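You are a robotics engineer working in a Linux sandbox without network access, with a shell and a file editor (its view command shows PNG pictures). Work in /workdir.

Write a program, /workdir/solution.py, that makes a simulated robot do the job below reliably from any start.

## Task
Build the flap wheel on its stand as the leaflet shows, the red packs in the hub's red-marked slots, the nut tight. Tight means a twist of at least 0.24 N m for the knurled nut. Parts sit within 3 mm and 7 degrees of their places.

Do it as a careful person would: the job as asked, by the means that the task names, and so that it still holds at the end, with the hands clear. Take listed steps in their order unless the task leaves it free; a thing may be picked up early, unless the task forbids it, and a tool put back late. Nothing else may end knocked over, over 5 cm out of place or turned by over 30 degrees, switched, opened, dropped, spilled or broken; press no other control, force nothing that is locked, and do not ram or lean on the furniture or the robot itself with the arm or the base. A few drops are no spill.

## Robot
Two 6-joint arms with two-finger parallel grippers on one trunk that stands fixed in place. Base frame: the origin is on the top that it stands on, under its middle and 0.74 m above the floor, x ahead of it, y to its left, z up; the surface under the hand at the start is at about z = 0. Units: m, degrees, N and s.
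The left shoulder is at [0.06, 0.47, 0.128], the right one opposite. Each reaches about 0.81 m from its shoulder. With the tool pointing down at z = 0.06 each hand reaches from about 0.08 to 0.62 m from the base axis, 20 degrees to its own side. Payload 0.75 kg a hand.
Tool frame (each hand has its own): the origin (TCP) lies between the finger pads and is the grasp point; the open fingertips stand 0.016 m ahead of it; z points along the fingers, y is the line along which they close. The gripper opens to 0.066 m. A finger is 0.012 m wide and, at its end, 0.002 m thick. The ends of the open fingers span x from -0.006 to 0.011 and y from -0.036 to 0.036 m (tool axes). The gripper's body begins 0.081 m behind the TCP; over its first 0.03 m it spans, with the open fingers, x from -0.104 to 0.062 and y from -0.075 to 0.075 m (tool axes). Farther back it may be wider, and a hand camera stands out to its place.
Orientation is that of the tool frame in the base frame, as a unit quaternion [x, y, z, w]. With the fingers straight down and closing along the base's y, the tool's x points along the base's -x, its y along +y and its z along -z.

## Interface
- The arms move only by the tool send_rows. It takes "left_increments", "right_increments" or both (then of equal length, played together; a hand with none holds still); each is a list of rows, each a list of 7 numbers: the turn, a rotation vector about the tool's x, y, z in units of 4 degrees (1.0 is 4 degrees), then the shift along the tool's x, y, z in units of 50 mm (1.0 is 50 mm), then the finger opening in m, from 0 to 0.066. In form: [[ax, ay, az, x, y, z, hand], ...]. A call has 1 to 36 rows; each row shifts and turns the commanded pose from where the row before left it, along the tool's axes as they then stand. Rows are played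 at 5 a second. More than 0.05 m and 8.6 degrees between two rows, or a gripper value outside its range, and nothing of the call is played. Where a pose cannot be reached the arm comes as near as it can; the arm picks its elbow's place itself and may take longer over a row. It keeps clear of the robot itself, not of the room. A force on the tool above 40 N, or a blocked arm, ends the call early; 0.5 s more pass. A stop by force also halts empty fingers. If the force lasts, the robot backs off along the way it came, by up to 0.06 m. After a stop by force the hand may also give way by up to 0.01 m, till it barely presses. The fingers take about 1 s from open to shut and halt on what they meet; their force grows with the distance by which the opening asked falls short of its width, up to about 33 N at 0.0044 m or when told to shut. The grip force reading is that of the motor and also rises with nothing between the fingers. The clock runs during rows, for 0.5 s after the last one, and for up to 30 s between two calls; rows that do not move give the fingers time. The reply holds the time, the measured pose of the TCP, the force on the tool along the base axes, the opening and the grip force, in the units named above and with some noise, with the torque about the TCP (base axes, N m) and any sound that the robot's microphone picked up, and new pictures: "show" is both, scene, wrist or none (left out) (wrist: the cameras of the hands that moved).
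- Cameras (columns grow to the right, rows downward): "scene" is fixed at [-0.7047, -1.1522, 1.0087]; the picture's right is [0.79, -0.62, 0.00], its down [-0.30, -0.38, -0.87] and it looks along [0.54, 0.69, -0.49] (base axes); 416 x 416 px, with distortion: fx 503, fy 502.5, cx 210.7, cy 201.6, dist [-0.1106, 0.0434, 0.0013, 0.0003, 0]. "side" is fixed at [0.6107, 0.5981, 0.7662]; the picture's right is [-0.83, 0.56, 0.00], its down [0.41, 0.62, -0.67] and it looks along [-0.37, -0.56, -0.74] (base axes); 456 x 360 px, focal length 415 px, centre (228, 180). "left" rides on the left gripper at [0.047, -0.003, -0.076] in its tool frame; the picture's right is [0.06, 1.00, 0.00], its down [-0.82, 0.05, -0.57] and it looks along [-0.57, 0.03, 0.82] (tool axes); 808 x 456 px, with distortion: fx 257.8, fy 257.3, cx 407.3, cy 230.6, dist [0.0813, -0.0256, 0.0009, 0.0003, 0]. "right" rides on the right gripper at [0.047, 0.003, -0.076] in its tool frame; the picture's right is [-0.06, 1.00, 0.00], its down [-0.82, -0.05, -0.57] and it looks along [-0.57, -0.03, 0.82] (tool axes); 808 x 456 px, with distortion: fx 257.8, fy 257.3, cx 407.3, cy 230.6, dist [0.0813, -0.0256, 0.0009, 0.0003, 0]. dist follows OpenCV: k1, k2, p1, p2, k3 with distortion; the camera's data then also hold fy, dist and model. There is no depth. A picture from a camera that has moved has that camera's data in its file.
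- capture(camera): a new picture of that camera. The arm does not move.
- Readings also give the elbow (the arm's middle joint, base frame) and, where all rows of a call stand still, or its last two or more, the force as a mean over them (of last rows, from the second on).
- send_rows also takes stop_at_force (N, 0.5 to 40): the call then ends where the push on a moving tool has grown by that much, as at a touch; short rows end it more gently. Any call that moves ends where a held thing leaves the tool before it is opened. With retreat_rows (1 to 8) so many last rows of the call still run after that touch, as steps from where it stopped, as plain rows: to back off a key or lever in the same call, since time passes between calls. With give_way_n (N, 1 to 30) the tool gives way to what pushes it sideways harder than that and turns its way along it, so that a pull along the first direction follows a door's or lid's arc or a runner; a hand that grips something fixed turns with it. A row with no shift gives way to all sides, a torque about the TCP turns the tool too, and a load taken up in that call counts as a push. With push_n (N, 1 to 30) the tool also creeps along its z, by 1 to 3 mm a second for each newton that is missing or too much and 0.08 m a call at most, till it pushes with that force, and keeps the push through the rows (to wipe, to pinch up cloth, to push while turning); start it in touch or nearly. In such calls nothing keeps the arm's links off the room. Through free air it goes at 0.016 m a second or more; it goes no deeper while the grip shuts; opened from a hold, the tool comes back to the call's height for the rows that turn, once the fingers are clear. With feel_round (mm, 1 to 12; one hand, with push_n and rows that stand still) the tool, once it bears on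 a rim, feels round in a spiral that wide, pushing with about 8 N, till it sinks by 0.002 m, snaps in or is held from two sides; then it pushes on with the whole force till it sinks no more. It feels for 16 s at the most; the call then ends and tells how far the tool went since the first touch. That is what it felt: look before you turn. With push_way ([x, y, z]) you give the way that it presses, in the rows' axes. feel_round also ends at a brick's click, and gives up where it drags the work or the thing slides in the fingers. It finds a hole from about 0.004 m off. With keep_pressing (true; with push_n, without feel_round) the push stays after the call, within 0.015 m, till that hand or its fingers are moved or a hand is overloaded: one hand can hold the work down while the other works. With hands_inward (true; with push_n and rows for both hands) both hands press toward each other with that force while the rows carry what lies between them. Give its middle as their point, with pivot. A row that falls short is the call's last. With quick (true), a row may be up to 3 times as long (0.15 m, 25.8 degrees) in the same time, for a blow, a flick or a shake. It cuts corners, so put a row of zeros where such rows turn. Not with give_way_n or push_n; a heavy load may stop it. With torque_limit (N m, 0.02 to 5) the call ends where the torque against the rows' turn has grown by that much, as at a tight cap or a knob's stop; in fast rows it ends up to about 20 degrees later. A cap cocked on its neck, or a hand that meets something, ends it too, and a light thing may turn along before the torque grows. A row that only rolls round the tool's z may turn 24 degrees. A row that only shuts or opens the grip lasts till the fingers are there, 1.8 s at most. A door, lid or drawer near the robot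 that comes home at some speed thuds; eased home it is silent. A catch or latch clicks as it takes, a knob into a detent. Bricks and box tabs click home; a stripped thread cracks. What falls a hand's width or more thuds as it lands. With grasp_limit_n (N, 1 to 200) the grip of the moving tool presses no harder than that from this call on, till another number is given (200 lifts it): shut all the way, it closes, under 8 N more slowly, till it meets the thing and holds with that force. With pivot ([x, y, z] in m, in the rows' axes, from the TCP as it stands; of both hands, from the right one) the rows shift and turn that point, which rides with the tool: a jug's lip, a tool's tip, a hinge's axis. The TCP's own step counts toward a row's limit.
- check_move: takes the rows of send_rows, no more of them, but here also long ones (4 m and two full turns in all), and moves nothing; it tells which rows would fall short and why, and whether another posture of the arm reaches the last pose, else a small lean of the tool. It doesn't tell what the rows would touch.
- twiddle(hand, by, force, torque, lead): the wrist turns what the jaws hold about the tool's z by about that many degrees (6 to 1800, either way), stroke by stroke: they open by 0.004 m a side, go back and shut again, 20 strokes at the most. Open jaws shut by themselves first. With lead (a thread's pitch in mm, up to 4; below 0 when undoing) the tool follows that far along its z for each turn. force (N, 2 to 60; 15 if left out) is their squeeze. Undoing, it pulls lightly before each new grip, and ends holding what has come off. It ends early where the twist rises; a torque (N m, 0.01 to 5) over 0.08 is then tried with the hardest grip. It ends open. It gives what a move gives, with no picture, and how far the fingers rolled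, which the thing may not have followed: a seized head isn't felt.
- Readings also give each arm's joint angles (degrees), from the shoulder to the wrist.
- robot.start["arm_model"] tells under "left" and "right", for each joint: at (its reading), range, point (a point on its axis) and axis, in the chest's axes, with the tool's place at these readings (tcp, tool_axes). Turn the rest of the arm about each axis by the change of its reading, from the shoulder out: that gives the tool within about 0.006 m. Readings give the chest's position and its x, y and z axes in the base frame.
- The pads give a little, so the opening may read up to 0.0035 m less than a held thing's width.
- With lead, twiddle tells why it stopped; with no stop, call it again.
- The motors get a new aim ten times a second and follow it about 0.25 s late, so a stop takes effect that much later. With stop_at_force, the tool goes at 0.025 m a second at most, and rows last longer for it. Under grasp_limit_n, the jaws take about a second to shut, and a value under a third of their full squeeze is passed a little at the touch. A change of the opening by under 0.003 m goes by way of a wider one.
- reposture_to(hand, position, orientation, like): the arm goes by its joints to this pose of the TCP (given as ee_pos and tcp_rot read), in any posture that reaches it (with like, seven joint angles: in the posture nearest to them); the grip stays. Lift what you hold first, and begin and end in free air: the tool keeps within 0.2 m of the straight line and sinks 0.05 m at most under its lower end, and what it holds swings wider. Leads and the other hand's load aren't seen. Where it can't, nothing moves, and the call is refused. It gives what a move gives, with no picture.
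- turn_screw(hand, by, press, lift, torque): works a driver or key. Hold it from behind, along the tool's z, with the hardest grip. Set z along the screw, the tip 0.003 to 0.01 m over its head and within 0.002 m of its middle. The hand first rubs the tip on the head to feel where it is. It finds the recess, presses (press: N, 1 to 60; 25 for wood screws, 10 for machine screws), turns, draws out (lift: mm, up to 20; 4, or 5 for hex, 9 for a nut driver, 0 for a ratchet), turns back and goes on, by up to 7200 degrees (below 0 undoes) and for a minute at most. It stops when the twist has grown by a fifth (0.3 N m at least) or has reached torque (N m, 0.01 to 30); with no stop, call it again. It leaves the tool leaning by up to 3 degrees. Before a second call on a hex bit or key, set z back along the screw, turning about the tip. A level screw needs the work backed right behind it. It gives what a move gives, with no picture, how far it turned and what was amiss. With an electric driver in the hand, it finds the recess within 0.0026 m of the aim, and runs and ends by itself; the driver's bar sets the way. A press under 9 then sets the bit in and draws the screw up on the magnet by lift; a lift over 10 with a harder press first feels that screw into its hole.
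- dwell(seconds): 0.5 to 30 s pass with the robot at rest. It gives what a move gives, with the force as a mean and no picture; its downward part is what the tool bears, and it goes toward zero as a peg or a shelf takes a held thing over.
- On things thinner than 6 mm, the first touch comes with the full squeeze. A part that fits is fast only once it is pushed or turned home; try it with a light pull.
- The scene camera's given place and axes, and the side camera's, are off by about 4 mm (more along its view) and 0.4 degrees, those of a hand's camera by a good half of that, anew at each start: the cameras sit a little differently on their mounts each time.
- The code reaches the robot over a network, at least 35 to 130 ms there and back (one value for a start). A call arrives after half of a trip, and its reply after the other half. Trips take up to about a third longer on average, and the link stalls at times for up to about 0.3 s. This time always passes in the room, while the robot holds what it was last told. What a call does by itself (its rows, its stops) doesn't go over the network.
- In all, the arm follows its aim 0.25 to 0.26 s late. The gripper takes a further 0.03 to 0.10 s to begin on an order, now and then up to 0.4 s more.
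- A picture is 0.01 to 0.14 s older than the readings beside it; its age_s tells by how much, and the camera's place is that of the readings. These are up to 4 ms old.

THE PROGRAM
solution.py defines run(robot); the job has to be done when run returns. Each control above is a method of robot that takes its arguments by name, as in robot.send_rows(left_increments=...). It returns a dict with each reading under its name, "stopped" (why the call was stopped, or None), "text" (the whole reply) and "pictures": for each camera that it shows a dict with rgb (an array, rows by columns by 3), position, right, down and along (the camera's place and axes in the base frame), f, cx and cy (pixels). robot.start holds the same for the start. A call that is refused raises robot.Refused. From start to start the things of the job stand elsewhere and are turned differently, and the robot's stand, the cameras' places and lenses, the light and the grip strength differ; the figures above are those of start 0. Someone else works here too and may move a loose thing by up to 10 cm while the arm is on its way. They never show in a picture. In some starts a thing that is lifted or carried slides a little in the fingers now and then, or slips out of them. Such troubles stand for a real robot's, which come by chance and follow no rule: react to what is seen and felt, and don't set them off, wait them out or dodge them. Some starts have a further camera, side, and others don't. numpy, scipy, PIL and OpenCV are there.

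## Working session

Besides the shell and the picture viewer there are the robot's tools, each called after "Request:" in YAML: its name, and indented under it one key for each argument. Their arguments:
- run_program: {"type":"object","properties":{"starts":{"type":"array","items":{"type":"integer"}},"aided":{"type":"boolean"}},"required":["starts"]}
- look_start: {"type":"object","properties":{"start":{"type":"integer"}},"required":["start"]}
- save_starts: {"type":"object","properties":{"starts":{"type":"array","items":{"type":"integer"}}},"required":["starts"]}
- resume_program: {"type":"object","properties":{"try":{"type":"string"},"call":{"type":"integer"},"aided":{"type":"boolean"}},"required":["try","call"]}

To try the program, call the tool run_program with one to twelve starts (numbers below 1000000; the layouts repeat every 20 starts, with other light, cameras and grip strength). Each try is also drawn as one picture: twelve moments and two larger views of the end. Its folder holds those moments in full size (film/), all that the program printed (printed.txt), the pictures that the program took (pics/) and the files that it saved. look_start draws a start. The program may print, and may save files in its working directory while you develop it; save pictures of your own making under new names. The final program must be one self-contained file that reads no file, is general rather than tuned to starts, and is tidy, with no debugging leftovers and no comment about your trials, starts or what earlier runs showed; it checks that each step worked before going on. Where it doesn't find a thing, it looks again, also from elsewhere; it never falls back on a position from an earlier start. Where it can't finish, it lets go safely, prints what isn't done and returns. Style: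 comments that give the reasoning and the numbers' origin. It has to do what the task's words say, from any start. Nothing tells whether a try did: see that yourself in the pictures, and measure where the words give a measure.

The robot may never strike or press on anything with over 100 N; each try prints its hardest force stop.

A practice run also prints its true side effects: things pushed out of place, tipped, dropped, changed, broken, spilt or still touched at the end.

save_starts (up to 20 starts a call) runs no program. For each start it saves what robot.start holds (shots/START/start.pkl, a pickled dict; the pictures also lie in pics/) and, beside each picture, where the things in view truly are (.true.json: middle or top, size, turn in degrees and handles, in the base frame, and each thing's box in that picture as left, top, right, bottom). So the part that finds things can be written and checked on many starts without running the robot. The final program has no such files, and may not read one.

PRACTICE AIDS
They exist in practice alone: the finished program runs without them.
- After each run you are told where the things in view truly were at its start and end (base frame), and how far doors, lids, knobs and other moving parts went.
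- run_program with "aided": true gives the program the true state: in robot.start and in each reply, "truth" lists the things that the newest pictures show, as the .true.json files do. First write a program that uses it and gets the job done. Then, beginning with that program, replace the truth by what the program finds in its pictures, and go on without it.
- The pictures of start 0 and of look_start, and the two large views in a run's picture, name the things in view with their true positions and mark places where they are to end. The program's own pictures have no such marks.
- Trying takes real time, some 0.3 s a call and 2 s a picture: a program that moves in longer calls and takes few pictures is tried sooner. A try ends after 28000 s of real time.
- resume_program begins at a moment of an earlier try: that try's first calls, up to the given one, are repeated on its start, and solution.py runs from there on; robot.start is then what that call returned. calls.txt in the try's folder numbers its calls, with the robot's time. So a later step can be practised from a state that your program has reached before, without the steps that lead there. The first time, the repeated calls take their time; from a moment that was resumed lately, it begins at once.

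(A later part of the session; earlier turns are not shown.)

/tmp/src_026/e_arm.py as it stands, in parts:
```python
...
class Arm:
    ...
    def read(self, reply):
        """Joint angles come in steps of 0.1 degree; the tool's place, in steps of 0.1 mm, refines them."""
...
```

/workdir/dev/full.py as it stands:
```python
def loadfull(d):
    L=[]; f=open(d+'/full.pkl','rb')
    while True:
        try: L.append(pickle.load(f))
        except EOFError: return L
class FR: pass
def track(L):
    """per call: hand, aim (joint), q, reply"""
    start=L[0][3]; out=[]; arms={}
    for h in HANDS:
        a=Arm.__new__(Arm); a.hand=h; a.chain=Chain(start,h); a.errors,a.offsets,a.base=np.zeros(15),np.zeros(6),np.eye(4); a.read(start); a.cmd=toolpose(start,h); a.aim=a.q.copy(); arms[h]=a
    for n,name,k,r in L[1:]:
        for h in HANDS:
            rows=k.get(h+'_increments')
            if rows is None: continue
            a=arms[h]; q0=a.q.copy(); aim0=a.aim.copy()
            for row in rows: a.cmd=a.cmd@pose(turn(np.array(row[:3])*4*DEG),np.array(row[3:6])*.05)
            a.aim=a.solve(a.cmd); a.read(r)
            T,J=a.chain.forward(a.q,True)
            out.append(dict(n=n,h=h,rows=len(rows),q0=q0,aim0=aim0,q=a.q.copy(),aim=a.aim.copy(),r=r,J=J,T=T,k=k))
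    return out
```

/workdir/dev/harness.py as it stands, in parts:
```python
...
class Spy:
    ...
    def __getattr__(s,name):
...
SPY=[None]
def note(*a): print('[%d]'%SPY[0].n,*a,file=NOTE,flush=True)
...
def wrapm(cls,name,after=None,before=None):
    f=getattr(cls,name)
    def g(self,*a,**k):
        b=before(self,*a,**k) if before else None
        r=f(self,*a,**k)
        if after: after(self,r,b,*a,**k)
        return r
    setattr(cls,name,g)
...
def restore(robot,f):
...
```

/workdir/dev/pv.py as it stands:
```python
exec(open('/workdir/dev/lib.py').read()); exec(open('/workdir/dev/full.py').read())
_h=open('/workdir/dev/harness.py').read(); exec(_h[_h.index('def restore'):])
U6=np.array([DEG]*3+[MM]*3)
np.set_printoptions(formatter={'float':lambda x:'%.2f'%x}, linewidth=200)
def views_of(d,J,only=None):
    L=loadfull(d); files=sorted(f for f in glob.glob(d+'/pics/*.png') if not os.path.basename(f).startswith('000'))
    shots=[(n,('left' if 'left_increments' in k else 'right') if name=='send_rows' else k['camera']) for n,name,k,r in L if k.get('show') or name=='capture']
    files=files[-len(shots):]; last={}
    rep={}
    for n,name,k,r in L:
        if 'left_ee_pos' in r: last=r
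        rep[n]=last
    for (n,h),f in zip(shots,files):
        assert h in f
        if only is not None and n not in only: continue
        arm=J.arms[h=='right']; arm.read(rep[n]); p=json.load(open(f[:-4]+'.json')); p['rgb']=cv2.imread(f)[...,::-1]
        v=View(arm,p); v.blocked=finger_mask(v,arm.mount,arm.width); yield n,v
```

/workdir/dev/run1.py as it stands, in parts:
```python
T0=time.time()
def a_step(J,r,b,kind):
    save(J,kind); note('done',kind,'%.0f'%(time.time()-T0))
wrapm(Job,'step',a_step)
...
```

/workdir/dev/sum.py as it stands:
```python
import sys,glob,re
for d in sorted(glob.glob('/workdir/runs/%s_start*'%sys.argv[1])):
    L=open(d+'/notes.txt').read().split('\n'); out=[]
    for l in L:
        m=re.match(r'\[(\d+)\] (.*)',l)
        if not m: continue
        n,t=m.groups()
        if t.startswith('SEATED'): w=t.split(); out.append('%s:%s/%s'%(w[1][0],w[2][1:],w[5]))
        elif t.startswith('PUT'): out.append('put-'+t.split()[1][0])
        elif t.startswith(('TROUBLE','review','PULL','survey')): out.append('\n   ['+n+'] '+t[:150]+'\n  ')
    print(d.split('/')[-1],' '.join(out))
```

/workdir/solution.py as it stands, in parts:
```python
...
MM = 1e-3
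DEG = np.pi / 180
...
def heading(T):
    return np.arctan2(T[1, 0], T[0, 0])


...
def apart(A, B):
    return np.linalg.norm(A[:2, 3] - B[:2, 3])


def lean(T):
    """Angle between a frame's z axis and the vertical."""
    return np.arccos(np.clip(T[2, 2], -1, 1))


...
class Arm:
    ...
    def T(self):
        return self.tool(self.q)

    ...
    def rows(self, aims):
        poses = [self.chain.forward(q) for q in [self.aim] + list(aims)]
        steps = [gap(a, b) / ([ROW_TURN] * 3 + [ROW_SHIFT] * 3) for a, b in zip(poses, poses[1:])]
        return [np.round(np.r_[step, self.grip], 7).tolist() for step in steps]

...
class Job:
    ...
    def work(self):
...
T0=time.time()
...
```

Request:
run_program:
  starts: [14,11,18,19,21,22,23,24,25,26,27,28]

```text
start 14: the program ran to its end; ended at 129 s after 38 calls; force stops 0; side effects: none; picture: runs/026_start14/film.png
truly, at the start (base frame, m): steel flange middle [0.148, 0.149, 0.004], turned -127.0 degrees; slotted hub middle [0.219, -0.138, 0.018], turned -155.0 degrees; red flap pack middle [0.298, 0.348, 0.018], turned 89.0 degrees; green flap pack middle [0.17, -0.076, 0.018], turned 180.0 degrees; red flap pack middle [0.385, 0.101, 0.018], turned 104.0 degrees; green flap pack middle [0.14, -0.212, 0.018], turned 94.0 degrees; red flap pack middle [0.065, 0.259, 0.018], turned -80.0 degrees; green flap pack middle [0.334, -0.311, 0.018], turned -3.0 degrees; red flap pack middle [0.414, 0.275, 0.018], turned -40.0 degrees; green flap pack middle [0.39, -0.159, 0.018], turned 109.0 degrees; blue cover plate middle [0.334, 0.224, 0.004], turned -171.0 degrees; black spacer middle [0.248, -0.214, 0.004], turned -27.0 degrees; knurled nut middle [0.254, -0.336, 0.009],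 turned -92.0 degrees; leaflet middle [0.584, -0.015, 0.133], turned -97.0 degrees
truly, at the end (base frame, m): steel flange middle [0.294, -0.01, 0.034], turned -112.0 degrees; slotted hub middle [0.219, -0.138, 0.018], turned -155.0 degrees; red flap pack middle [0.298, 0.348, 0.018], turned 89.0 degrees; green flap pack middle [0.17, -0.076, 0.018], turned 180.0 degrees; red flap pack middle [0.385, 0.101, 0.018], turned 104.0 degrees; green flap pack middle [0.14, -0.212, 0.018], turned 94.0 degrees; red flap pack middle [0.065, 0.259, 0.018], turned -80.0 degrees; green flap pack middle [0.334, -0.311, 0.018], turned -3.0 degrees; red flap pack middle [0.414, 0.275, 0.018], turned -40.0 degrees; green flap pack middle [0.39, -0.159, 0.018], turned 109.0 degrees; blue cover plate middle [0.334, 0.224, 0.004], turned -171.0 degrees; black spacer middle [0.248, -0.214, 0.004], turned -27.0 degrees; knurled nut middle [0.254, -0.336, 0.009], turned -92.0 degrees; leaflet middle [0.584, -0.015, 0.133], turned -97.0 degrees; parts bin middle [0.58, -0.57, 0.063], turned -90.0 degrees
Traceback (most recent call last):
  File "solution.py", line 2001, in run
    try: Job(robot).work()
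         ~~~~~~~~~~~~~~~^^
  File "solution.py", line 1905, in work
    self.step()
    ~~~~~~~~~^^
  File "solution.py", line 1944, in g
    if after: after(self,r,b,*a,**k)
              ~~~~~^^^^^^^^^^^^^^^^^
TypeError: a_step() missing 1 required positional argument: 'kind'
time 275 cpu 29 rss 300

start 11: the program ran to its end; ended at 129 s after 38 calls; force stops 0; side effects: none; picture: runs/026_start11/film.png
truly, at the start (base frame, m): steel flange middle [0.339, 0.051, 0.004], turned 15.0 degrees; slotted hub middle [0.326, -0.076, 0.018], turned -27.0 degrees; red flap pack middle [0.186, 0.301, 0.018], turned 58.0 degrees; green flap pack middle [0.207, 0.215, 0.018], turned -32.0 degrees; red flap pack middle [0.123, 0.235, 0.018], turned -22.0 degrees; green flap pack middle [0.242, -0.168, 0.018], turned -147.0 degrees; red flap pack middle [0.329, 0.359, 0.018], turned -122.0 degrees; green flap pack middle [0.34, 0.13, 0.018], turned 124.0 degrees; red flap pack middle [0.07, 0.33, 0.018], turned 44.0 degrees; green flap pack middle [0.099, -0.192, 0.018], turned -27.0 degrees; blue cover plate middle [0.303, 0.253, 0.004], turned 2.0 degrees; black spacer middle [-0.015, -0.088, 0.004], turned 21.0 degrees; knurled nut middle [0.082, 0.097, 0.009], turned 89.0 degrees; parts bin middle [0.53, -0.47, 0.063], turned -90.0 degrees; wire brush middle [0.56, 0.57, 0.02], turned -82.0 degrees
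truly, at the end (base frame, m): steel flange middle [0.245, 0.09, 0.034], turned 106.0 degrees; slotted hub middle [0.326, -0.076, 0.018], turned -27.0 degrees; red flap pack middle [0.186, 0.301, 0.018], turned 58.0 degrees; green flap pack middle [0.207, 0.215, 0.018], turned -32.0 degrees; red flap pack middle [0.123, 0.235, 0.018], turned -22.0 degrees; green flap pack middle [0.242, -0.168, 0.018], turned -147.0 degrees; red flap pack middle [0.329, 0.359, 0.018], turned -122.0 degrees; green flap pack middle [0.34, 0.13, 0.018], turned 124.0 degrees; red flap pack middle [0.07, 0.33, 0.018], turned 44.0 degrees; green flap pack middle [0.099, -0.192, 0.018], turned -27.0 degrees; blue cover plate middle [0.303, 0.253, 0.004], turned 2.0 degrees; black spacer middle [-0.015, -0.088, 0.004], turned 21.0 degrees; knurled nut middle [0.082, 0.097, 0.009], turned 89.0 degrees; leaflet middle [0.524, -0.004, 0.133], turned -83.0 degrees; parts bin middle [0.53, -0.47, 0.063], turned -90.0 degrees
Traceback (most recent call last):
  File "solution.py", line 2001, in run
    try: Job(robot).work()
         ~~~~~~~~~~~~~~~^^
  File "solution.py", line 1905, in work
    self.step()
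    ~~~~~~~~~^^
  File "solution.py", line 1944, in g
    if after: after(self,r,b,*a,**k)
              ~~~~~^^^^^^^^^^^^^^^^^
TypeError: a_step() missing 1 required positional argument: 'kind'
time 255 cpu 26 rss 300

start 18: the program ran to its end; ended at 122 s after 35 calls; force stops 0; side effects: none; picture: runs/026_start18/film.png
truly, at the start (base frame, m): steel flange middle [0.252, 0.194, 0.004], turned -70.0 degrees; slotted hub middle [0.344, 0.099, 0.018], turned -55.0 degrees; red flap pack middle [0.109, 0.231, 0.018], turned -173.0 degrees; green flap pack middle [0.336, -0.124, 0.018], turned -2.0 degrees; red flap pack middle [0.352, 0.278, 0.018], turned -129.0 degrees; green flap pack middle [0.061, -0.184, 0.018], turned 76.0 degrees; red flap pack middle [0.342, 0.18, 0.018], turned 44.0 degrees; green flap pack middle [0.19, -0.127, 0.018], turned 128.0 degrees; red flap pack middle [0.205, 0.347, 0.018], turned 32.0 degrees; green flap pack middle [0.457, -0.237, 0.018], turned -15.0 degrees; blue cover plate middle [0.098, 0.109, 0.004], turned 18.0 degrees; black spacer middle [0.137, 0.189, 0.004], turned -103.0 degrees; knurled nut middle [0.262, -0.097, 0.009], turned 99.0 degrees; leaflet middle [0.525, 0.064, 0.133], turned -82.0 degrees
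truly, at the end (base frame, m): steel flange middle [0.245, 0.041, 0.034], turned -85.0 degrees; slotted hub middle [0.344, 0.099, 0.018], turned -55.0 degrees; red flap pack middle [0.109, 0.231, 0.018], turned -173.0 degrees; green flap pack middle [0.336, -0.124, 0.018], turned -2.0 degrees; red flap pack middle [0.352, 0.278, 0.018], turned -129.0 degrees; green flap pack middle [0.061, -0.184, 0.018], turned 76.0 degrees; red flap pack middle [0.342, 0.18, 0.018], turned 44.0 degrees; green flap pack middle [0.19, -0.127, 0.018], turned 128.0 degrees; red flap pack middle [0.205, 0.347, 0.018], turned 32.0 degrees; green flap pack middle [0.457, -0.237, 0.018], turned -15.0 degrees; blue cover plate middle [0.098, 0.109, 0.004], turned 18.0 degrees; black spacer middle [0.137, 0.189, 0.004], turned -103.0 degrees; knurled nut middle [0.262, -0.097, 0.009], turned 99.0 degrees; leaflet middle [0.525, 0.064, 0.133], turned -82.0 degrees; parts bin middle [0.53, -0.52, 0.063], turned -90.0 degrees
Traceback (most recent call last):
  File "solution.py", line 2001, in run
    try: Job(robot).work()
         ~~~~~~~~~~~~~~~^^
  File "solution.py", line 1905, in work
    self.step()
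    ~~~~~~~~~^^
  File "solution.py", line 1944, in g
    if after: after(self,r,b,*a,**k)
              ~~~~~^^^^^^^^^^^^^^^^^
TypeError: a_step() missing 1 required positional argument: 'kind'
time 255 cpu 27 rss 300

start 19: the program ran to its end; ended at 134 s after 39 calls; force stops 0; side effects: none; picture: runs/026_start19/film.png
truly, at the start (base frame, m): steel flange middle [0.003, -0.127, 0.004], turned 24.0 degrees; slotted hub middle [0.324, -0.452, 0.018], turned -135.0 degrees; red flap pack middle [0.115, 0.037, 0.018], turned 109.0 degrees; green flap pack middle [0.191, -0.264, 0.018], turned 136.0 degrees; red flap pack middle [0.459, 0.195, 0.018], turned 98.0 degrees; green flap pack middle [0.108, -0.315, 0.018], turned -140.0 degrees; red flap pack middle [0.058, 0.278, 0.018], turned -153.0 degrees; green flap pack middle [0.123, -0.056, 0.018], turned 38.0 degrees; red flap pack middle [0.356, 0.171, 0.018], turned 129.0 degrees; green flap pack middle [0.241, -0.365, 0.018], turned -51.0 degrees; blue cover plate middle [0.362, -0.02, 0.004], turned -47.0 degrees; black spacer middle [0.328, -0.259, 0.004], turned 147.0 degrees; knurled nut middle [0.335, -0.177, 0.009], turned -25.0 degrees; wire brush middle [0.56, 0.42, 0.02], turned -82.0 degrees; parts bin middle [0.53, -0.62, 0.063], turned -90.0 degrees
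truly, at the end (base frame, m): steel flange middle [0.246, -0.06, 0.034], turned -165.0 degrees; slotted hub middle [0.324, -0.452, 0.018], turned -135.0 degrees; red flap pack middle [0.115, 0.037, 0.018], turned 109.0 degrees; green flap pack middle [0.191, -0.264, 0.018], turned 136.0 degrees; red flap pack middle [0.459, 0.195, 0.018], turned 98.0 degrees; green flap pack middle [0.108, -0.315, 0.018], turned -140.0 degrees; red flap pack middle [0.058, 0.278, 0.018], turned -153.0 degrees; green flap pack middle [0.123, -0.056, 0.018], turned 38.0 degrees; red flap pack middle [0.356, 0.171, 0.018], turned 129.0 degrees; green flap pack middle [0.241, -0.365, 0.018], turned -51.0 degrees; blue cover plate middle [0.362, -0.02, 0.004], turned -47.0 degrees; black spacer middle [0.328, -0.259, 0.004], turned 147.0 degrees; knurled nut middle [0.335, -0.177, 0.009], turned -25.0 degrees; leaflet middle [0.539, -0.078, 0.133], turned -87.0 degrees; wire brush middle [0.56, 0.42, 0.02], turned -82.0 degrees
Traceback (most recent call last):
  File "solution.py", line 2001, in run
    try: Job(robot).work()
         ~~~~~~~~~~~~~~~^^
  File "solution.py", line 1905, in work
    self.step()
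    ~~~~~~~~~^^
  File "solution.py", line 1944, in g
    if after: after(self,r,b,*a,**k)
              ~~~~~^^^^^^^^^^^^^^^^^
TypeError: a_step() missing 1 required positional argument: 'kind'
time 268 cpu 27 rss 300

start 21: the program ran to its end; ended at 133 s after 43 calls; force stops 0; side effects: none; picture: runs/026_start21/film.png
truly, at the start (base frame, m): steel flange middle [0.201, 0.368, 0.004], turned 66.0 degrees; slotted hub middle [0.126, -0.203, 0.018], turned -115.0 degrees; red flap pack middle [0.448, 0.159, 0.018], turned -90.0 degrees; green flap pack middle [0.333, 0.172, 0.018], turned -1.0 degrees; red flap pack middle [0.436, 0.337, 0.018], turned -112.0 degrees; green flap pack middle [0.318, -0.226, 0.018], turned 64.0 degrees; red flap pack middle [0.209, 0.136, 0.018], turned -113.0 degrees; green flap pack middle [0.144, 0.005, 0.018], turned 13.0 degrees; red flap pack middle [0.29, 0.427, 0.018], turned 126.0 degrees; green flap pack middle [0.442, -0.007, 0.018], turned 94.0 degrees; blue cover plate middle [0.336, 0.309, 0.004], turned -45.0 degrees; black spacer middle [0.064, -0.047, 0.004], turned -81.0 degrees; knurled nut middle [0.357, -0.087, 0.009], turned -83.0 degrees; leaflet middle [0.593, 0.128, 0.133], turned -96.0 degrees
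truly, at the end (base frame, m): steel flange middle [0.295, 0.089, 0.034], turned 37.0 degrees; slotted hub middle [0.126, -0.203, 0.018], turned -115.0 degrees; red flap pack middle [0.448, 0.159, 0.018], turned -90.0 degrees; green flap pack middle [0.333, 0.172, 0.018], turned -1.0 degrees; red flap pack middle [0.436, 0.337, 0.018], turned -112.0 degrees; green flap pack middle [0.318, -0.226, 0.018], turned 64.0 degrees; red flap pack middle [0.209, 0.136, 0.018], turned -113.0 degrees; green flap pack middle [0.144, 0.005, 0.018], turned 13.0 degrees; red flap pack middle [0.29, 0.427, 0.018], turned 126.0 degrees; green flap pack middle [0.442, -0.007, 0.018], turned 94.0 degrees; blue cover plate middle [0.336, 0.309, 0.004], turned -45.0 degrees; black spacer middle [0.064, -0.047, 0.004], turned -81.0 degrees; knurled nut middle [0.357, -0.087, 0.009], turned -83.0 degrees; leaflet middle [0.593, 0.128, 0.133], turned -96.0 degrees; parts bin middle [0.58, -0.47, 0.063], turned -90.0 degrees
Traceback (most recent call last):
  File "solution.py", line 2001, in run
    try: Job(robot).work()
         ~~~~~~~~~~~~~~~^^
  File "solution.py", line 1905, in work
    self.step()
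    ~~~~~~~~~^^
  File "solution.py", line 1944, in g
    if after: after(self,r,b,*a,**k)
              ~~~~~^^^^^^^^^^^^^^^^^
TypeError: a_step() missing 1 required positional argument: 'kind'
time 272 cpu 27 rss 300

start 22: the program ran to its end; ended at 135 s after 42 calls; force stops 0; side effects: none; picture: runs/026_start22/film.png
truly, at the start (base frame, m): steel flange middle [0.146, 0.107, 0.004], turned -58.0 degrees; slotted hub middle [0.332, -0.354, 0.018], turned -63.0 degrees; red flap pack middle [0.101, -0.054, 0.018], turned 13.0 degrees; green flap pack middle [0.148, -0.125, 0.018], turned 89.0 degrees; red flap pack middle [0.128, 0.223, 0.018], turned -145.0 degrees; green flap pack middle [0.343, -0.155, 0.018], turned 155.0 degrees; red flap pack middle [0.391, 0.067, 0.018], turned -120.0 degrees; green flap pack middle [0.452, 0.054, 0.018], turned -93.0 degrees; red flap pack middle [0.405, 0.157, 0.018], turned -29.0 degrees; green flap pack middle [0.373, -0.091, 0.018], turned 174.0 degrees; blue cover plate middle [0.301, 0.339, 0.004], turned -6.0 degrees; black spacer middle [0.462, -0.006, 0.004], turned -89.0 degrees; knurled nut middle [0.219, -0.037, 0.009], turned 47.0 degrees; leaflet middle [0.607, -0.054, 0.133], turned -90.0 degrees
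truly, at the end (base frame, m): steel flange middle [0.295, -0.01, 0.034], turned -43.0 degrees; slotted hub middle [0.332, -0.354, 0.018], turned -63.0 degrees; red flap pack middle [0.101, -0.054, 0.018], turned 13.0 degrees; green flap pack middle [0.148, -0.125, 0.018], turned 89.0 degrees; red flap pack middle [0.128, 0.223, 0.018], turned -145.0 degrees; green flap pack middle [0.343, -0.155, 0.018], turned 155.0 degrees; red flap pack middle [0.391, 0.067, 0.018], turned -120.0 degrees; green flap pack middle [0.452, 0.054, 0.018], turned -93.0 degrees; red flap pack middle [0.405, 0.157, 0.018], turned -29.0 degrees; green flap pack middle [0.373, -0.091, 0.018], turned 174.0 degrees; blue cover plate middle [0.301, 0.339, 0.004], turned -6.0 degrees; black spacer middle [0.462, -0.006, 0.004], turned -89.0 degrees; knurled nut middle [0.219, -0.037, 0.009], turned 47.0 degrees; leaflet middle [0.607, -0.054, 0.133], turned -90.0 degrees; parts bin middle [0.58, -0.57, 0.063], turned -90.0 degrees
Traceback (most recent call last):
  File "solution.py", line 2001, in run
    try: Job(robot).work()
         ~~~~~~~~~~~~~~~^^
  File "solution.py", line 1905, in work
    self.step()
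    ~~~~~~~~~^^
  File "solution.py", line 1944, in g
    if after: after(self,r,b,*a,**k)
              ~~~~~^^^^^^^^^^^^^^^^^
TypeError: a_step() missing 1 required positional argument: 'kind'
time 270 cpu 27 rss 300

start 23: the program ran to its end; ended at 126 s after 40 calls; force stops 0; side effects: none; picture: runs/026_start23/film.png
truly, at the start (base frame, m): steel flange middle [0.328, 0.201, 0.004], turned -86.0 degrees; slotted hub middle [0.241, 0.114, 0.018], turned -117.0 degrees; red flap pack middle [0.09, 0.054, 0.018], turned 17.0 degrees; green flap pack middle [0.099, -0.209, 0.018], turned -174.0 degrees; red flap pack middle [0.156, -0.029, 0.018], turned -49.0 degrees; green flap pack middle [0.346, -0.301, 0.018], turned 91.0 degrees; red flap pack middle [0.375, -0.024, 0.018], turned 27.0 degrees; green flap pack middle [0.313, -0.149, 0.018], turned -80.0 degrees; red flap pack middle [0.309, 0.395, 0.018], turned 100.0 degrees; green flap pack middle [0.322, -0.423, 0.018], turned 145.0 degrees; blue cover plate middle [0.441, 0.243, 0.004], turned 128.0 degrees; black spacer middle [0.401, 0.051, 0.004], turned 89.0 degrees; knurled nut middle [0.073, -0.154, 0.009], turned 128.0 degrees; wire brush middle [0.61, 0.47, 0.02], turned -82.0 degrees; parts bin middle [0.58, -0.57, 0.063], turned -90.0 degrees; leaflet middle [0.579, -0.11, 0.133], turned -82.0 degrees
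truly, at the end (base frame, m): steel flange middle [0.295, -0.011, 0.034], turned -102.0 degrees; slotted hub middle [0.241, 0.114, 0.018], turned -117.0 degrees; red flap pack middle [0.09, 0.054, 0.018], turned 17.0 degrees; green flap pack middle [0.099, -0.209, 0.018], turned -174.0 degrees; red flap pack middle [0.156, -0.029, 0.018], turned -49.0 degrees; green flap pack middle [0.346, -0.301, 0.018], turned 91.0 degrees; red flap pack middle [0.375, -0.024, 0.018], turned 27.0 degrees; green flap pack middle [0.313, -0.149, 0.018], turned -80.0 degrees; red flap pack middle [0.309, 0.395, 0.018], turned 100.0 degrees; green flap pack middle [0.322, -0.423, 0.018], turned 145.0 degrees; blue cover plate middle [0.441, 0.243, 0.004], turned 128.0 degrees; black spacer middle [0.401, 0.051, 0.004], turned 89.0 degrees; knurled nut middle [0.073, -0.154, 0.009], turned 128.0 degrees; leaflet middle [0.579, -0.11, 0.133], turned -82.0 degrees; parts bin middle [0.58, -0.57, 0.063], turned -90.0 degrees
Traceback (most recent call last):
  File "solution.py", line 2001, in run
    try: Job(robot).work()
         ~~~~~~~~~~~~~~~^^
  File "solution.py", line 1905, in work
    self.step()
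    ~~~~~~~~~^^
  File "solution.py", line 1944, in g
    if after: after(self,r,b,*a,**k)
              ~~~~~^^^^^^^^^^^^^^^^^
TypeError: a_step() missing 1 required positional argument: 'kind'
time 261 cpu 26 rss 300

start 24: the program ran to its end; ended at 138 s after 43 calls; force stops 0; side effects: none; picture: runs/026_start24/film.png
truly, at the start (base frame, m): steel flange middle [0.226, -0.224, 0.004], turned -89.0 degrees; slotted hub middle [0.303, 0.13, 0.018], turned -141.0 degrees; red flap pack middle [0.192, 0.155, 0.018], turned -92.0 degrees; green flap pack middle [0.051, -0.26, 0.018], turned 16.0 degrees; red flap pack middle [0.06, -0.072, 0.018], turned 66.0 degrees; green flap pack middle [0.331, -0.281, 0.018], turned 157.0 degrees; red flap pack middle [0.201, 0.27, 0.018], turned -145.0 degrees; green flap pack middle [0.142, -0.005, 0.018], turned -41.0 degrees; red flap pack middle [0.277, 0.277, 0.018], turned -74.0 degrees; green flap pack middle [0.36, -0.03, 0.018], turned -133.0 degrees; blue cover plate middle [0.09, 0.113, 0.004], turned -120.0 degrees; black spacer middle [0.34, -0.228, 0.004], turned 84.0 degrees; knurled nut middle [0.303, -0.134, 0.009], turned -36.0 degrees; leaflet middle [0.551, -0.028, 0.133], turned -87.0 degrees
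truly, at the end (base frame, m): steel flange middle [0.245, -0.011, 0.034], turned -73.0 degrees; slotted hub middle [0.303, 0.13, 0.018], turned -141.0 degrees; red flap pack middle [0.192, 0.155, 0.018], turned -92.0 degrees; green flap pack middle [0.051, -0.26, 0.018], turned 16.0 degrees; red flap pack middle [0.06, -0.072, 0.018], turned 66.0 degrees; red flap pack middle [0.201, 0.27, 0.018], turned -145.0 degrees; green flap pack middle [0.142, -0.005, 0.018], turned -41.0 degrees; red flap pack middle [0.277, 0.277, 0.018], turned -74.0 degrees; green flap pack middle [0.36, -0.03, 0.018], turned -133.0 degrees; blue cover plate middle [0.09, 0.113, 0.004], turned -120.0 degrees; black spacer middle [0.34, -0.228, 0.004], turned 84.0 degrees; knurled nut middle [0.303, -0.134, 0.009], turned -36.0 degrees; leaflet middle [0.551, -0.028, 0.133], turned -87.0 degrees; wire brush middle [0.56, 0.47, 0.02], turned -82.0 degrees
Traceback (most recent call last):
  File "solution.py", line 2001, in run
    try: Job(robot).work()
         ~~~~~~~~~~~~~~~^^
  File "solution.py", line 1905, in work
    self.step()
    ~~~~~~~~~^^
  File "solution.py", line 1944, in g
    if after: after(self,r,b,*a,**k)
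              ~~~~~^^^^^^^^^^^^^^^^^
TypeError: a_step() missing 1 required positional argument: 'kind'
time 294 cpu 27 rss 300

start 25: the program ran to its end; ended at 129 s after 38 calls; force stops 0; side effects: none; picture: runs/026_start25/film.png
truly, at the start (base frame, m): steel flange middle [0.128, 0.285, 0.004], turned 64.0 degrees; slotted hub middle [0.132, -0.32, 0.018], turned 137.0 degrees; red flap pack middle [0.17, 0.123, 0.018], turned -129.0 degrees; green flap pack middle [0.209, -0.33, 0.018], turned -105.0 degrees; red flap pack middle [0.3, 0.18, 0.018], turned 124.0 degrees; green flap pack middle [0.076, -0.109, 0.018], turned 32.0 degrees; red flap pack middle [0.403, 0.125, 0.018], turned 99.0 degrees; green flap pack middle [0.214, -0.207, 0.018], turned -174.0 degrees; red flap pack middle [0.342, 0.057, 0.018], turned -32.0 degrees; green flap pack middle [0.403, -0.236, 0.018], turned -89.0 degrees; blue cover plate middle [0.118, -0.028, 0.004], turned 84.0 degrees; black spacer middle [0.155, -0.115, 0.004], turned 86.0 degrees; knurled nut middle [0.343, -0.184, 0.009], turned 159.0 degrees; leaflet middle [0.561, -0.027, 0.133], turned -92.0 degrees
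truly, at the end (base frame, m): steel flange middle [0.246, -0.06, 0.034], turned -25.0 degrees; slotted hub middle [0.132, -0.32, 0.018], turned 137.0 degrees; red flap pack middle [0.17, 0.123, 0.018], turned -129.0 degrees; green flap pack middle [0.209, -0.33, 0.018], turned -105.0 degrees; red flap pack middle [0.3, 0.18, 0.018], turned 124.0 degrees; green flap pack middle [0.076, -0.109, 0.018], turned 32.0 degrees; red flap pack middle [0.403, 0.125, 0.018], turned 99.0 degrees; green flap pack middle [0.214, -0.207, 0.018], turned -174.0 degrees; red flap pack middle [0.342, 0.057, 0.018], turned -32.0 degrees; green flap pack middle [0.403, -0.236, 0.018], turned -89.0 degrees; blue cover plate middle [0.118, -0.028, 0.004], turned 84.0 degrees; black spacer middle [0.155, -0.115, 0.004], turned 86.0 degrees; knurled nut middle [0.343, -0.184, 0.009], turned 159.0 degrees; leaflet middle [0.561, -0.027, 0.133], turned -92.0 degrees; parts bin middle [0.53, -0.62, 0.063], turned -90.0 degrees
Traceback (most recent call last):
  File "solution.py", line 2001, in run
    try: Job(robot).work()
         ~~~~~~~~~~~~~~~^^
  File "solution.py", line 1905, in work
    self.step()
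    ~~~~~~~~~^^
  File "solution.py", line 1944, in g
    if after: after(self,r,b,*a,**k)
              ~~~~~^^^^^^^^^^^^^^^^^
TypeError: a_step() missing 1 required positional argument: 'kind'
time 290 cpu 26 rss 300

start 26: the program ran to its end; ended at 144 s after 40 calls; force stops 0; side effects: none; picture: runs/026_start26/film.png
truly, at the start (base frame, m): steel flange middle [0.138, 0.094, 0.004], turned 114.0 degrees; slotted hub middle [0.056, -0.111, 0.018], turned 85.0 degrees; red flap pack middle [0.119, 0.25, 0.018], turned -20.0 degrees; green flap pack middle [0.282, 0.204, 0.018], turned 172.0 degrees; red flap pack middle [0.224, 0.212, 0.018], turned 95.0 degrees; green flap pack middle [0.113, -0.013, 0.018], turned -3.0 degrees; red flap pack middle [0.39, 0.265, 0.018], turned -99.0 degrees; green flap pack middle [0.347, -0.035, 0.018], turned -130.0 degrees; red flap pack middle [0.357, 0.081, 0.018], turned 76.0 degrees; green flap pack middle [0.286, -0.118, 0.018], turned 18.0 degrees; blue cover plate middle [0.288, 0.362, 0.004], turned -20.0 degrees; black spacer middle [0.236, -0.067, 0.004], turned 17.0 degrees; knurled nut middle [0.092, -0.211, 0.009], turned 156.0 degrees; leaflet middle [0.552, 0.092, 0.133], turned -87.0 degrees
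truly, at the end (base frame, m): steel flange middle [0.245, 0.09, 0.034], turned 58.0 degrees; slotted hub middle [0.056, -0.111, 0.018], turned 85.0 degrees; red flap pack middle [0.119, 0.25, 0.018], turned -20.0 degrees; green flap pack middle [0.282, 0.204, 0.018], turned 172.0 degrees; red flap pack middle [0.224, 0.212, 0.018], turned 95.0 degrees; green flap pack middle [0.113, -0.013, 0.018], turned -3.0 degrees; red flap pack middle [0.39, 0.265, 0.018], turned -99.0 degrees; green flap pack middle [0.347, -0.035, 0.018], turned -130.0 degrees; red flap pack middle [0.357, 0.081, 0.018], turned 76.0 degrees; green flap pack middle [0.286, -0.118, 0.018], turned 18.0 degrees; blue cover plate middle [0.288, 0.362, 0.004], turned -20.0 degrees; black spacer middle [0.236, -0.067, 0.004], turned 17.0 degrees; knurled nut middle [0.092, -0.211, 0.009], turned 156.0 degrees; leaflet middle [0.552, 0.092, 0.133], turned -87.0 degrees; parts bin middle [0.53, -0.47, 0.063], turned -90.0 degrees
Trouble: the flange is not where it was
Traceback (most recent call last):
  File "solution.py", line 2001, in run
    try: Job(robot).work()
         ~~~~~~~~~~~~~~~^^
  File "solution.py", line 1905, in work
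    self.step()
    ~~~~~~~~~^^
  File "solution.py", line 1944, in g
    if after: after(self,r,b,*a,**k)
              ~~~~~^^^^^^^^^^^^^^^^^
TypeError: a_step() missing 1 required positional argument: 'kind'
time 309 cpu 31 rss 300

start 27: the program ran to its end; ended at 133 s after 41 calls; force stops 0; side effects: none; picture: runs/026_start27/film.png
truly, at the start (base frame, m): steel flange middle [0.165, 0.265, 0.004], turned -111.0 degrees; slotted hub middle [0.025, -0.145, 0.018], turned 5.0 degrees; red flap pack middle [0.179, 0.15, 0.018], turned 159.0 degrees; green flap pack middle [0.184, 0.045, 0.018], turned 154.0 degrees; red flap pack middle [0.313, 0.074, 0.018], turned 4.0 degrees; green flap pack middle [0.218, -0.351, 0.018], turned 79.0 degrees; red flap pack middle [0.425, -0.081, 0.018], turned 16.0 degrees; green flap pack middle [0.372, -0.016, 0.018], turned -34.0 degrees; red flap pack middle [0.386, 0.18, 0.018], turned -39.0 degrees; green flap pack middle [0.316, -0.279, 0.018], turned -66.0 degrees; blue cover plate middle [0.286, 0.228, 0.004], turned -114.0 degrees; black spacer middle [0.234, -0.141, 0.004], turned -174.0 degrees; knurled nut middle [0.338, -0.171, 0.009], turned 143.0 degrees; leaflet middle [0.6, 0.03, 0.133], turned -90.0 degrees
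truly, at the end (base frame, m): steel flange middle [0.295, -0.011, 0.034], turned -111.0 degrees; slotted hub middle [0.025, -0.145, 0.018], turned 5.0 degrees; red flap pack middle [0.179, 0.15, 0.018], turned 159.0 degrees; green flap pack middle [0.184, 0.045, 0.018], turned 154.0 degrees; red flap pack middle [0.313, 0.074, 0.018], turned 4.0 degrees; green flap pack middle [0.218, -0.351, 0.018], turned 79.0 degrees; red flap pack middle [0.425, -0.081, 0.018], turned 16.0 degrees; green flap pack middle [0.372, -0.016, 0.018], turned -34.0 degrees; red flap pack middle [0.386, 0.18, 0.018], turned -39.0 degrees; green flap pack middle [0.316, -0.279, 0.018], turned -66.0 degrees; blue cover plate middle [0.286, 0.228, 0.004], turned -114.0 degrees; black spacer middle [0.234, -0.141, 0.004], turned -174.0 degrees; knurled nut middle [0.338, -0.171, 0.009], turned 143.0 degrees; leaflet middle [0.6, 0.03, 0.133], turned -90.0 degrees; parts bin middle [0.58, -0.57, 0.063], turned -90.0 degrees
Traceback (most recent call last):
  File "solution.py", line 2001, in run
    try: Job(robot).work()
         ~~~~~~~~~~~~~~~^^
  File "solution.py", line 1905, in work
    self.step()
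    ~~~~~~~~~^^
  File "solution.py", line 1944, in g
    if after: after(self,r,b,*a,**k)
              ~~~~~^^^^^^^^^^^^^^^^^
TypeError: a_step() missing 1 required positional argument: 'kind'
time 297 cpu 27 rss 300

start 28: the program ran to its end; ended at 126 s after 39 calls; force stops 0; side effects: none; picture: runs/026_start28/film.png
truly, at the start (base frame, m): steel flange middle [0.296, 0.15, 0.004], turned 13.0 degrees; slotted hub middle [0.377, -0.36, 0.018], turned 147.0 degrees; red flap pack middle [0.431, 0.272, 0.018], turned 25.0 degrees; green flap pack middle [0.4, -0.015, 0.018], turned -126.0 degrees; red flap pack middle [0.168, 0.05, 0.018], turned -152.0 degrees; green flap pack middle [0.162, -0.089, 0.018], turned 171.0 degrees; red flap pack middle [0.378, 0.091, 0.018], turned -22.0 degrees; green flap pack middle [0.34, -0.179, 0.018], turned 117.0 degrees; red flap pack middle [0.396, 0.165, 0.018], turned -66.0 degrees; green flap pack middle [0.144, -0.173, 0.018], turned 67.0 degrees; blue cover plate middle [0.148, 0.224, 0.004], turned 170.0 degrees; black spacer middle [0.174, 0.156, 0.004], turned -39.0 degrees; knurled nut middle [0.148, -0.009, 0.009], turned 24.0 degrees; leaflet middle [0.582, -0.061, 0.133], turned -96.0 degrees
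truly, at the end (base frame, m): steel flange middle [0.295, -0.01, 0.034], turned -2.0 degrees; slotted hub middle [0.377, -0.36, 0.018], turned 147.0 degrees; red flap pack middle [0.431, 0.272, 0.018], turned 25.0 degrees; green flap pack middle [0.4, -0.015, 0.018], turned -126.0 degrees; red flap pack middle [0.168, 0.05, 0.018], turned -152.0 degrees; green flap pack middle [0.162, -0.089, 0.018], turned 171.0 degrees; red flap pack middle [0.378, 0.091, 0.018], turned -22.0 degrees; green flap pack middle [0.34, -0.179, 0.018], turned 117.0 degrees; red flap pack middle [0.396, 0.165, 0.018], turned -66.0 degrees; green flap pack middle [0.144, -0.173, 0.018], turned 67.0 degrees; blue cover plate middle [0.148, 0.224, 0.004], turned 170.0 degrees; black spacer middle [0.174, 0.156, 0.004], turned -39.0 degrees; knurled nut middle [0.148, -0.009, 0.009], turned 24.0 degrees; leaflet middle [0.582, -0.061, 0.133], turned -96.0 degrees; parts bin middle [0.58, -0.57, 0.063], turned -90.0 degrees
Traceback (most recent call last):
  File "solution.py", line 2001, in run
    try: Job(robot).work()
         ~~~~~~~~~~~~~~~^^
  File "solution.py", line 1905, in work
    self.step()
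    ~~~~~~~~~^^
  File "solution.py", line 1944, in g
    if after: after(self,r,b,*a,**k)
              ~~~~~^^^^^^^^^^^^^^^^^
TypeError: a_step() missing 1 required positional argument: 'kind'
time 258 cpu 26 rss 300
```

```bash
cd /workdir && python - <<'EOF'
h=open('/workdir/dev/harness.py').read()
h=h.replace("def a_step(J,r,b,kind):\n","def a_step(J,r,b):\n    kind=J.built[-1].kind\n")
open('/workdir/dev/harness.py','w').write(h)
EOF
grep -n -A3 "def a_step" dev/harness.py; head -12 runs/026_start26/notes.txt; python dev/sum.py 026 | tr -d '\n' | sed 's/026_/\n/g' | cut -c1-200; ls runs/026_start26/pics | sed -n '45,62p' | tr '\n' ' '
```

```text
[22] survey 13 229
[22] PICK left flange [14.04 9.27] pitch 0
[23] measure flange NONE
[23] TROUBLE the flange is not where it was
[27] review lost [] last [('green', array([35.01, -3.77])), ('flange', array([14.70, 14.33]))]
[27] PICK left flange [14.70 14.33] pitch 0
[28] measure flange q0.59 [-0.00 0.01 0.00 -0.01 0.03 0.10]
[29] settle 0 [0.30 0.28 0.07 -0.23 0.21 -0.05]
[30] settle 0 [-0.20 -0.36 -0.29 -0.45 -0.79 0.56]
[31] jaws 0.0 -> 57.6 32.3
[32] held q0.63 126 [0.05 0.11 0.01 0.14 0.09 -0.40] w 57.6
[33] held q0.55 126 [-0.07 -0.01 -0.01 -0.39 0.00 0.52] w 57.6

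start11    [22] survey 13 193   f:1.19/0.5
start14    [22] survey 13 213   f:1.14/0.8
start18    [22] survey 13 196   f:1.13/0.5
start19    [22] survey 13 198   f:1.16/0.7
start21    [22] survey 13 204   f:1.23/0.4
start22    [22] survey 13 203   f:1.17/0.5
start23    [22] survey 13 200   f:1.22/0.4
start24    [22] survey 13 221   f:1.15/0.3
start25    [22] survey 13 225   f:1.08/0.2
start26    [22] survey 13 229      [23] TROUBLE the flange is not where it was      [27] review lost [] last [('green', array([35.01, -3.77])), ('flange', array([14.70, 14.33]))]   f:1.20/0.2
start27    [22] survey 13 228   f:1.15/1.0
start28    [22] survey 13 192   f:1.19/0.6
030_right.json 030_right.png 032_right.json 032_right.png 033_left.json 033_left.png 036_left.json 036_left.png 038_left.json 038_left.png 039_left.json 039_left.png 041_left.json 041_left.png 046_left.json 046_left.png 047_left.json 047_left.png 
```

```bash
cd /workdir && ls runs/019_start10/state_*; cat > dev/run4.py <<'EOF'
def run(robot):
    SPY[0]=robot=Spy(robot)
    J=restore(robot,STATE); J.__dict__.setdefault('troubles',[]); J.__dict__.setdefault('tight',False)
    for a in J.arms:
        a.read(robot.start); a.aim=a.q; a.__dict__.setdefault('dazzled',False)
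    J.survey=lambda:None
    try: J.work()
    except Exception: traceback.print_exc()
EOF
f=$(ls runs/019_start10/state_spacer*); (cat src/*.py dev/harness.py dev/run4.py; echo "STATE='/workdir/$f'") > solution.py; python - <<EOF
exec(open('/workdir/dev/pv.py').read())
J=restore(None,'/workdir/$f'); print({k:v for k,v in J.arms[0].__dict__.items() if 'tint' in k})
EOF
tail -70 runs/019_start10/calls.txt | head -5
```

```text
runs/019_start10/state_cover_0184.pkl
runs/019_start10/state_flange_0033.pkl
runs/019_start10/state_green_0122.pkl
runs/019_start10/state_green_0134.pkl
runs/019_start10/state_green_0145.pkl
runs/019_start10/state_green_0159.pkl
runs/019_start10/state_hub_0050.pkl
runs/019_start10/state_nut_0274.pkl
runs/019_start10/state_red_0064.pkl
runs/019_start10/state_red_0077.pkl
runs/019_start10/state_red_0090.pkl
runs/019_start10/state_red_0106.pkl
runs/019_start10/state_spacer_0206.pkl
runs/019_start10/state_survey_0017.pkl
{'table_tint': array([0.06, -0.20], dtype=float32)}
206 510.3 s send_rows
207 515.4 s send_rows
208 517.0 s send_rows
209 518.5 s send_rows
210 520.5 s send_rows
```

```bash
cd /workdir && sed -n '39,43p;51,54p' runs/019_start15/calls.log | cut -c1-420; grep -n "held\|PICK\|TROUBLE" runs/019_start15/notes.txt | sed -n 5,16p
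```

```text
39 1.6 127.5 send_rows right 5 {} [0.3405, -0.3721, 0.0305] 0.066 0.1 [-1.2, -0.9, 4.2] None []
40 1.5 129.1 send_rows right 1 {} [0.3403, -0.3718, 0.0305] 0.0548 32.9 [-2.4, 0.3, 3.0] None []
41 3.2 130.9 send_rows right 6 {'show': 'wrist'} [0.3407, -0.3715, 0.0753] 0.0548 32.8 [1.5, 0.3, -7.9] None []
42 4.6 134.0 send_rows right 19 {'show': 'wrist'} [0.327, -0.1611, 0.1182] 0.0001 25.6 [9.3, 8.9, -1.1] stopped in row 12 (right hand): the held thing left the tool; the commanded pose is now the measured one ['stopped in row 12 (right hand): the held thing left the tool; the commanded pose is now the measured one']
43 1.0 134.9 send_rows left 1 {} [0.2452, 0.3963, 0.2349] 0.0652 0.0 [0.1, 0.4, 0.1] None []
51 1.8 158.1 send_rows right 8 {} [0.3249, -0.1847, 0.0287] 0.0657 0.1 [-0.3, -0.4, 3.4] None []
52 1.4 159.7 send_rows right 1 {} [0.3249, -0.1847, 0.0286] 0.0548 33.0 [0.3, -0.8, 6.6] None []
53 3.6 162.3 send_rows right 6 {'show': 'wrist'} [0.3248, -0.186, 0.0779] 0.0003 22.7 [0.0, -1.3, 0.6] stopped in row 6 (right hand): the held thing left the tool; the commanded pose is now the measured one ['stopped in row 6 (right hand): the held thing left the tool; the commanded pose is now the measured one']
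54 0.6 163.3 send_rows right 1 {} [0.3248, -0.186, 0.0779] 0.0121 0.0 [-0.6, -0.8, -0.2] None []
16:[31] held q0.62 128 [-0.03 -0.07 -0.01 -0.02 -0.06 0.06] w 57.1
23:[34] PICK right hub [34.08 -36.96] pitch 0
28:[41] held q0.61 424 [-0.11 0.04 -0.04 -0.27 -0.09 0.17] w 54.8
29:[42] TROUBLE the hub has slipped out of the fingers
33:[48] PICK right hub [32.54 -18.15] pitch 0
38:[53] TROUBLE the hub has slipped out of the fingers
41:[58] PICK right hub [32.79 -18.24] pitch 0
46:[64] held q0.66 421 [0.03 -0.12 -0.15 -0.46 0.08 0.26] w 54.7
47:[65] held q0.69 429 [0.16 -0.03 -0.06 0.13 -0.01 3.48] w 54.7
51:[69] held q0.69 431 [0.14 -0.03 0.02 -0.08 -0.00 0.14] w 54.7
55:[75] held q0.70 431 [0.04 -0.01 0.01 -0.02 -0.00 0.01] w 54.7
62:[78] PICK right green [11.76 -6.08] pitch 0
```

```bash
cd /workdir && cat > dev/run5.py <<'EOF'
# practice only: the harness opens the jaws now and then, to stage a slip
import random
class Dropper(Spy):
    J=None; drops=0; last_drop=-99
    def send_rows(s,**k):
        f=Spy.__getattr__(s,'send_rows'); h='left' if 'left_increments' in k else 'right'; rows=k[h+'_increments']; J=s.J
        arm=J.arms[h=='right']; held=arm.held; moving=any(any(r[:6]) for r in rows)
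        if held and moving and rows[0][6]==0 and s.n>s.last_drop+12 and s.drops<MOST and held.name in WHICH:
            z=(arm.T@held.T)[2,3]; way=sum(np.linalg.norm(r[3:6]) for r in rows)*.05
            p=P_CARRY if way>.07 else P_SMALL if z>.06 else 0
            if random.random()<p:
                n=random.randint(1,len(rows)); rows=[list(r) for r in rows[:n+2]]
                for r in rows[n-1:]: r[6]=min(arm.width+.012,.066)
                f(**{h+'_increments':rows}); s.drops+=1; s.last_drop=s.n
                r=dict(f(**{h+'_increments':[[0,0,0,0,0,0,0]]})); r['stopped']='the held thing left the tool'
                note('STAGED',held.kind,'row',n,'way %.0f'%(way/MM),'z %.0f'%(z/MM),'r %.0f'%(np.linalg.norm(np.array(r[h+'_ee_pos'][:2])-J.stand.T[:2,3])/MM))
                return r
        r=f(**k)
        if r.get('truth'): s.truth=r['truth']
        return r
def a_review(J,r,b,views):
    for p in J.loose:
        if p not in b:
            tr=getattr(SPY[0],'truth',None); tr=tr['things'] if isinstance(tr,dict) else tr or []
            t=[t for t in tr if p.name in t['name'] and 'centre' in t]; t=t and min(t,key=lambda t:np.linalg.norm(np.array(t['centre'][:2])-p.T[:2,3]))
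            note('review found',p.kind,p.T[:3,3]*100,'yaw %.0f lean %.0f r %.0f'%(heading(p.T)/DEG,lean(p.T)/DEG,apart(p.T,J.stand.T)/MM),'TRUE',t and (np.array(t['centre'])*100,t.get('tilt')))
wrapm(Job,'review',a_review,lambda J,views:list(J.loose))
def run(robot):
    SPY[0]=robot=Dropper(robot); robot.J=Job(robot)
    try: robot.J.work()
    except Exception: traceback.print_exc()
    print('time %.0f cpu %.0f'%(time.time()-T0,time.process_time()))
EOF
sed -i "s/^wrapm(Job,'review',lambda J,r,b,views:note('review lost'.*$/wrapm(Job,'review',lambda J,r,b,views:note('review lost',[p.kind for p in J.lost],[(p.kind,p.T[:3,3]*100,round(lean(p.T)\/DEG)) for p in J.loose if p not in b]),lambda J,views:list(J.loose))/" dev/harness.py
sed -i "s/('TROUBLE','review','PULL','survey')/('TROUBLE','review','PULL','survey','STAGED')/" dev/sum.py
(cat src/*.py dev/harness.py dev/run5.py; echo "MOST,WHICH,P_CARRY,P_SMALL=4,PACKS,.5,.04") > solution.py; python -c "exec(open('solution.py').read().replace('open(\'notes.txt\',\'w\')','None'))"
```

```text
(no output)
```

Request:
run_program:
  starts: [14,11]
  aided: true

```text
start 14: the program crashed; ended at 1105 s after 422 calls; force stops 0; side effects: none; picture: runs/027_start14/film.png
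truly, at the start (base frame, m): steel flange middle [0.148, 0.149, 0.004], turned -127.0 degrees; slotted hub middle [0.219, -0.138, 0.018], turned -155.0 degrees; red flap pack middle [0.298, 0.348, 0.018], turned 89.0 degrees; green flap pack middle [0.17, -0.076, 0.018], turned 180.0 degrees; red flap pack middle [0.385, 0.101, 0.018], turned 104.0 degrees; green flap pack middle [0.14, -0.212, 0.018], turned 94.0 degrees; red flap pack middle [0.065, 0.259, 0.018], turned -80.0 degrees; green flap pack middle [0.334, -0.311, 0.018], turned -3.0 degrees; red flap pack middle [0.414, 0.275, 0.018], turned -40.0 degrees; green flap pack middle [0.39, -0.159, 0.018], turned 109.0 degrees; blue cover plate middle [0.334, 0.224, 0.004], turned -171.0 degrees; black spacer middle [0.248, -0.214, 0.004], turned -27.0 degrees; knurled nut middle [0.254, -0.336, 0.009], turned -92.0 degrees; leaflet middle [0.584, -0.015, 0.133], turned -97.0 degrees
truly, at the end (base frame, m): steel flange middle [0.295, -0.01, 0.034], turned -112.0 degrees; slotted hub middle [0.295, -0.01, 0.056], turned -180.0 degrees; red flap pack middle [0.295, 0.034, 0.055], turned 90.0 degrees; green flap pack middle [0.326, 0.021, 0.055], turned 45.0 degrees; red flap pack middle [0.339, -0.009, 0.055], turned 0.0 degrees; green flap pack middle [0.326, -0.04, 0.055], turned -45.0 degrees; red flap pack middle [0.251, -0.01, 0.055], turned -180.0 degrees; green flap pack middle [0.264, 0.021, 0.055], turned 135.0 degrees; red flap pack middle [0.295, -0.053, 0.055], turned -90.0 degrees; green flap pack middle [0.265, -0.041, 0.055], turned -135.0 degrees; blue cover plate middle [0.295, -0.011, 0.078], turned 173.0 degrees; black spacer middle [0.296, -0.01, 0.086], turned -6.0 degrees;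 knurled nut middle [0.295, -0.01, 0.098], turned -74.0 degrees; parts bin middle [0.58, -0.57, 0.063], turned -90.0 degrees; wire brush middle [0.61, 0.47, 0.02], turned -82.0 degrees
Trouble: the red does not go on
Trouble: the red has slipped out of the fingers
Trouble: the red has slipped out of the fingers
Trouble: the red has slipped out of the fingers
Trouble: the red is not where it was
Traceback (most recent call last):
  File "solution.py", line 2023, in run
    print('time %.0f cpu %.0f'%(time.time()-T0,time.process_time()))
                                            ^^
NameError: name 'T0' is not defined

start 11: the program crashed; ended at 958 s after 289 calls; force stops 0; side effects: none; picture: runs/027_start11/film.png
truly, at the start (base frame, m): steel flange middle [0.339, 0.051, 0.004], turned 15.0 degrees; slotted hub middle [0.326, -0.076, 0.018], turned -27.0 degrees; red flap pack middle [0.186, 0.301, 0.018], turned 58.0 degrees; green flap pack middle [0.207, 0.215, 0.018], turned -32.0 degrees; red flap pack middle [0.123, 0.235, 0.018], turned -22.0 degrees; green flap pack middle [0.242, -0.168, 0.018], turned -147.0 degrees; red flap pack middle [0.329, 0.359, 0.018], turned -122.0 degrees; green flap pack middle [0.34, 0.13, 0.018], turned 124.0 degrees; red flap pack middle [0.07, 0.33, 0.018], turned 44.0 degrees; green flap pack middle [0.099, -0.192, 0.018], turned -27.0 degrees; blue cover plate middle [0.303, 0.253, 0.004], turned 2.0 degrees; black spacer middle [-0.015, -0.088, 0.004], turned 21.0 degrees; knurled nut middle [0.082, 0.097, 0.009], turned 89.0 degrees; parts bin middle [0.53, -0.47, 0.063], turned -90.0 degrees; wire brush middle [0.56, 0.57, 0.02], turned -82.0 degrees
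truly, at the end (base frame, m): steel flange middle [0.245, 0.09, 0.034], turned 106.0 degrees; slotted hub middle [0.245, 0.09, 0.056], turned 0.0 degrees; red flap pack middle [0.497, 0.299, 0.028], turned 124.0 degrees; green flap pack middle [0.207, 0.215, 0.018], turned -32.0 degrees; red flap pack middle [0.245, 0.046, 0.055], turned -90.0 degrees; green flap pack middle [0.242, -0.168, 0.018], turned -147.0 degrees; red flap pack middle [0.325, 0.353, 0.028], turned -23.0 degrees; green flap pack middle [0.34, 0.13, 0.018], turned 125.0 degrees; red flap pack middle [0.297, 0.254, 0.026], turned 37.0 degrees; green flap pack middle [0.099, -0.192, 0.018], turned -27.0 degrees; blue cover plate middle [0.303, 0.253, 0.004], turned 2.0 degrees; black spacer middle [-0.015, -0.088, 0.004], turned 21.0 degrees; knurled nut middle [0.082, 0.097, 0.009], turned 89.0 degrees; parts bin middle [0.53, -0.47, 0.063], turned -90.0 degrees; wire brush middle [0.56, 0.57, 0.02], turned -82.0 degrees
Trouble: the red has slipped out of the fingers
Trouble: the red is not where it was
Trouble: the red is not where it was
Trouble: the red has slipped out of the fingers
Trouble: the fallen red has slipped out of the fingers
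Trouble: the red is not where it was
Trouble: the red has slipped out of the fingers
Trouble: the red is nowhere to be seen
Traceback (most recent call last):
  File "solution.py", line 2023, in run
    print('time %.0f cpu %.0f'%(time.time()-T0,time.process_time()))
                                            ^^
NameError: name 'T0' is not defined
```

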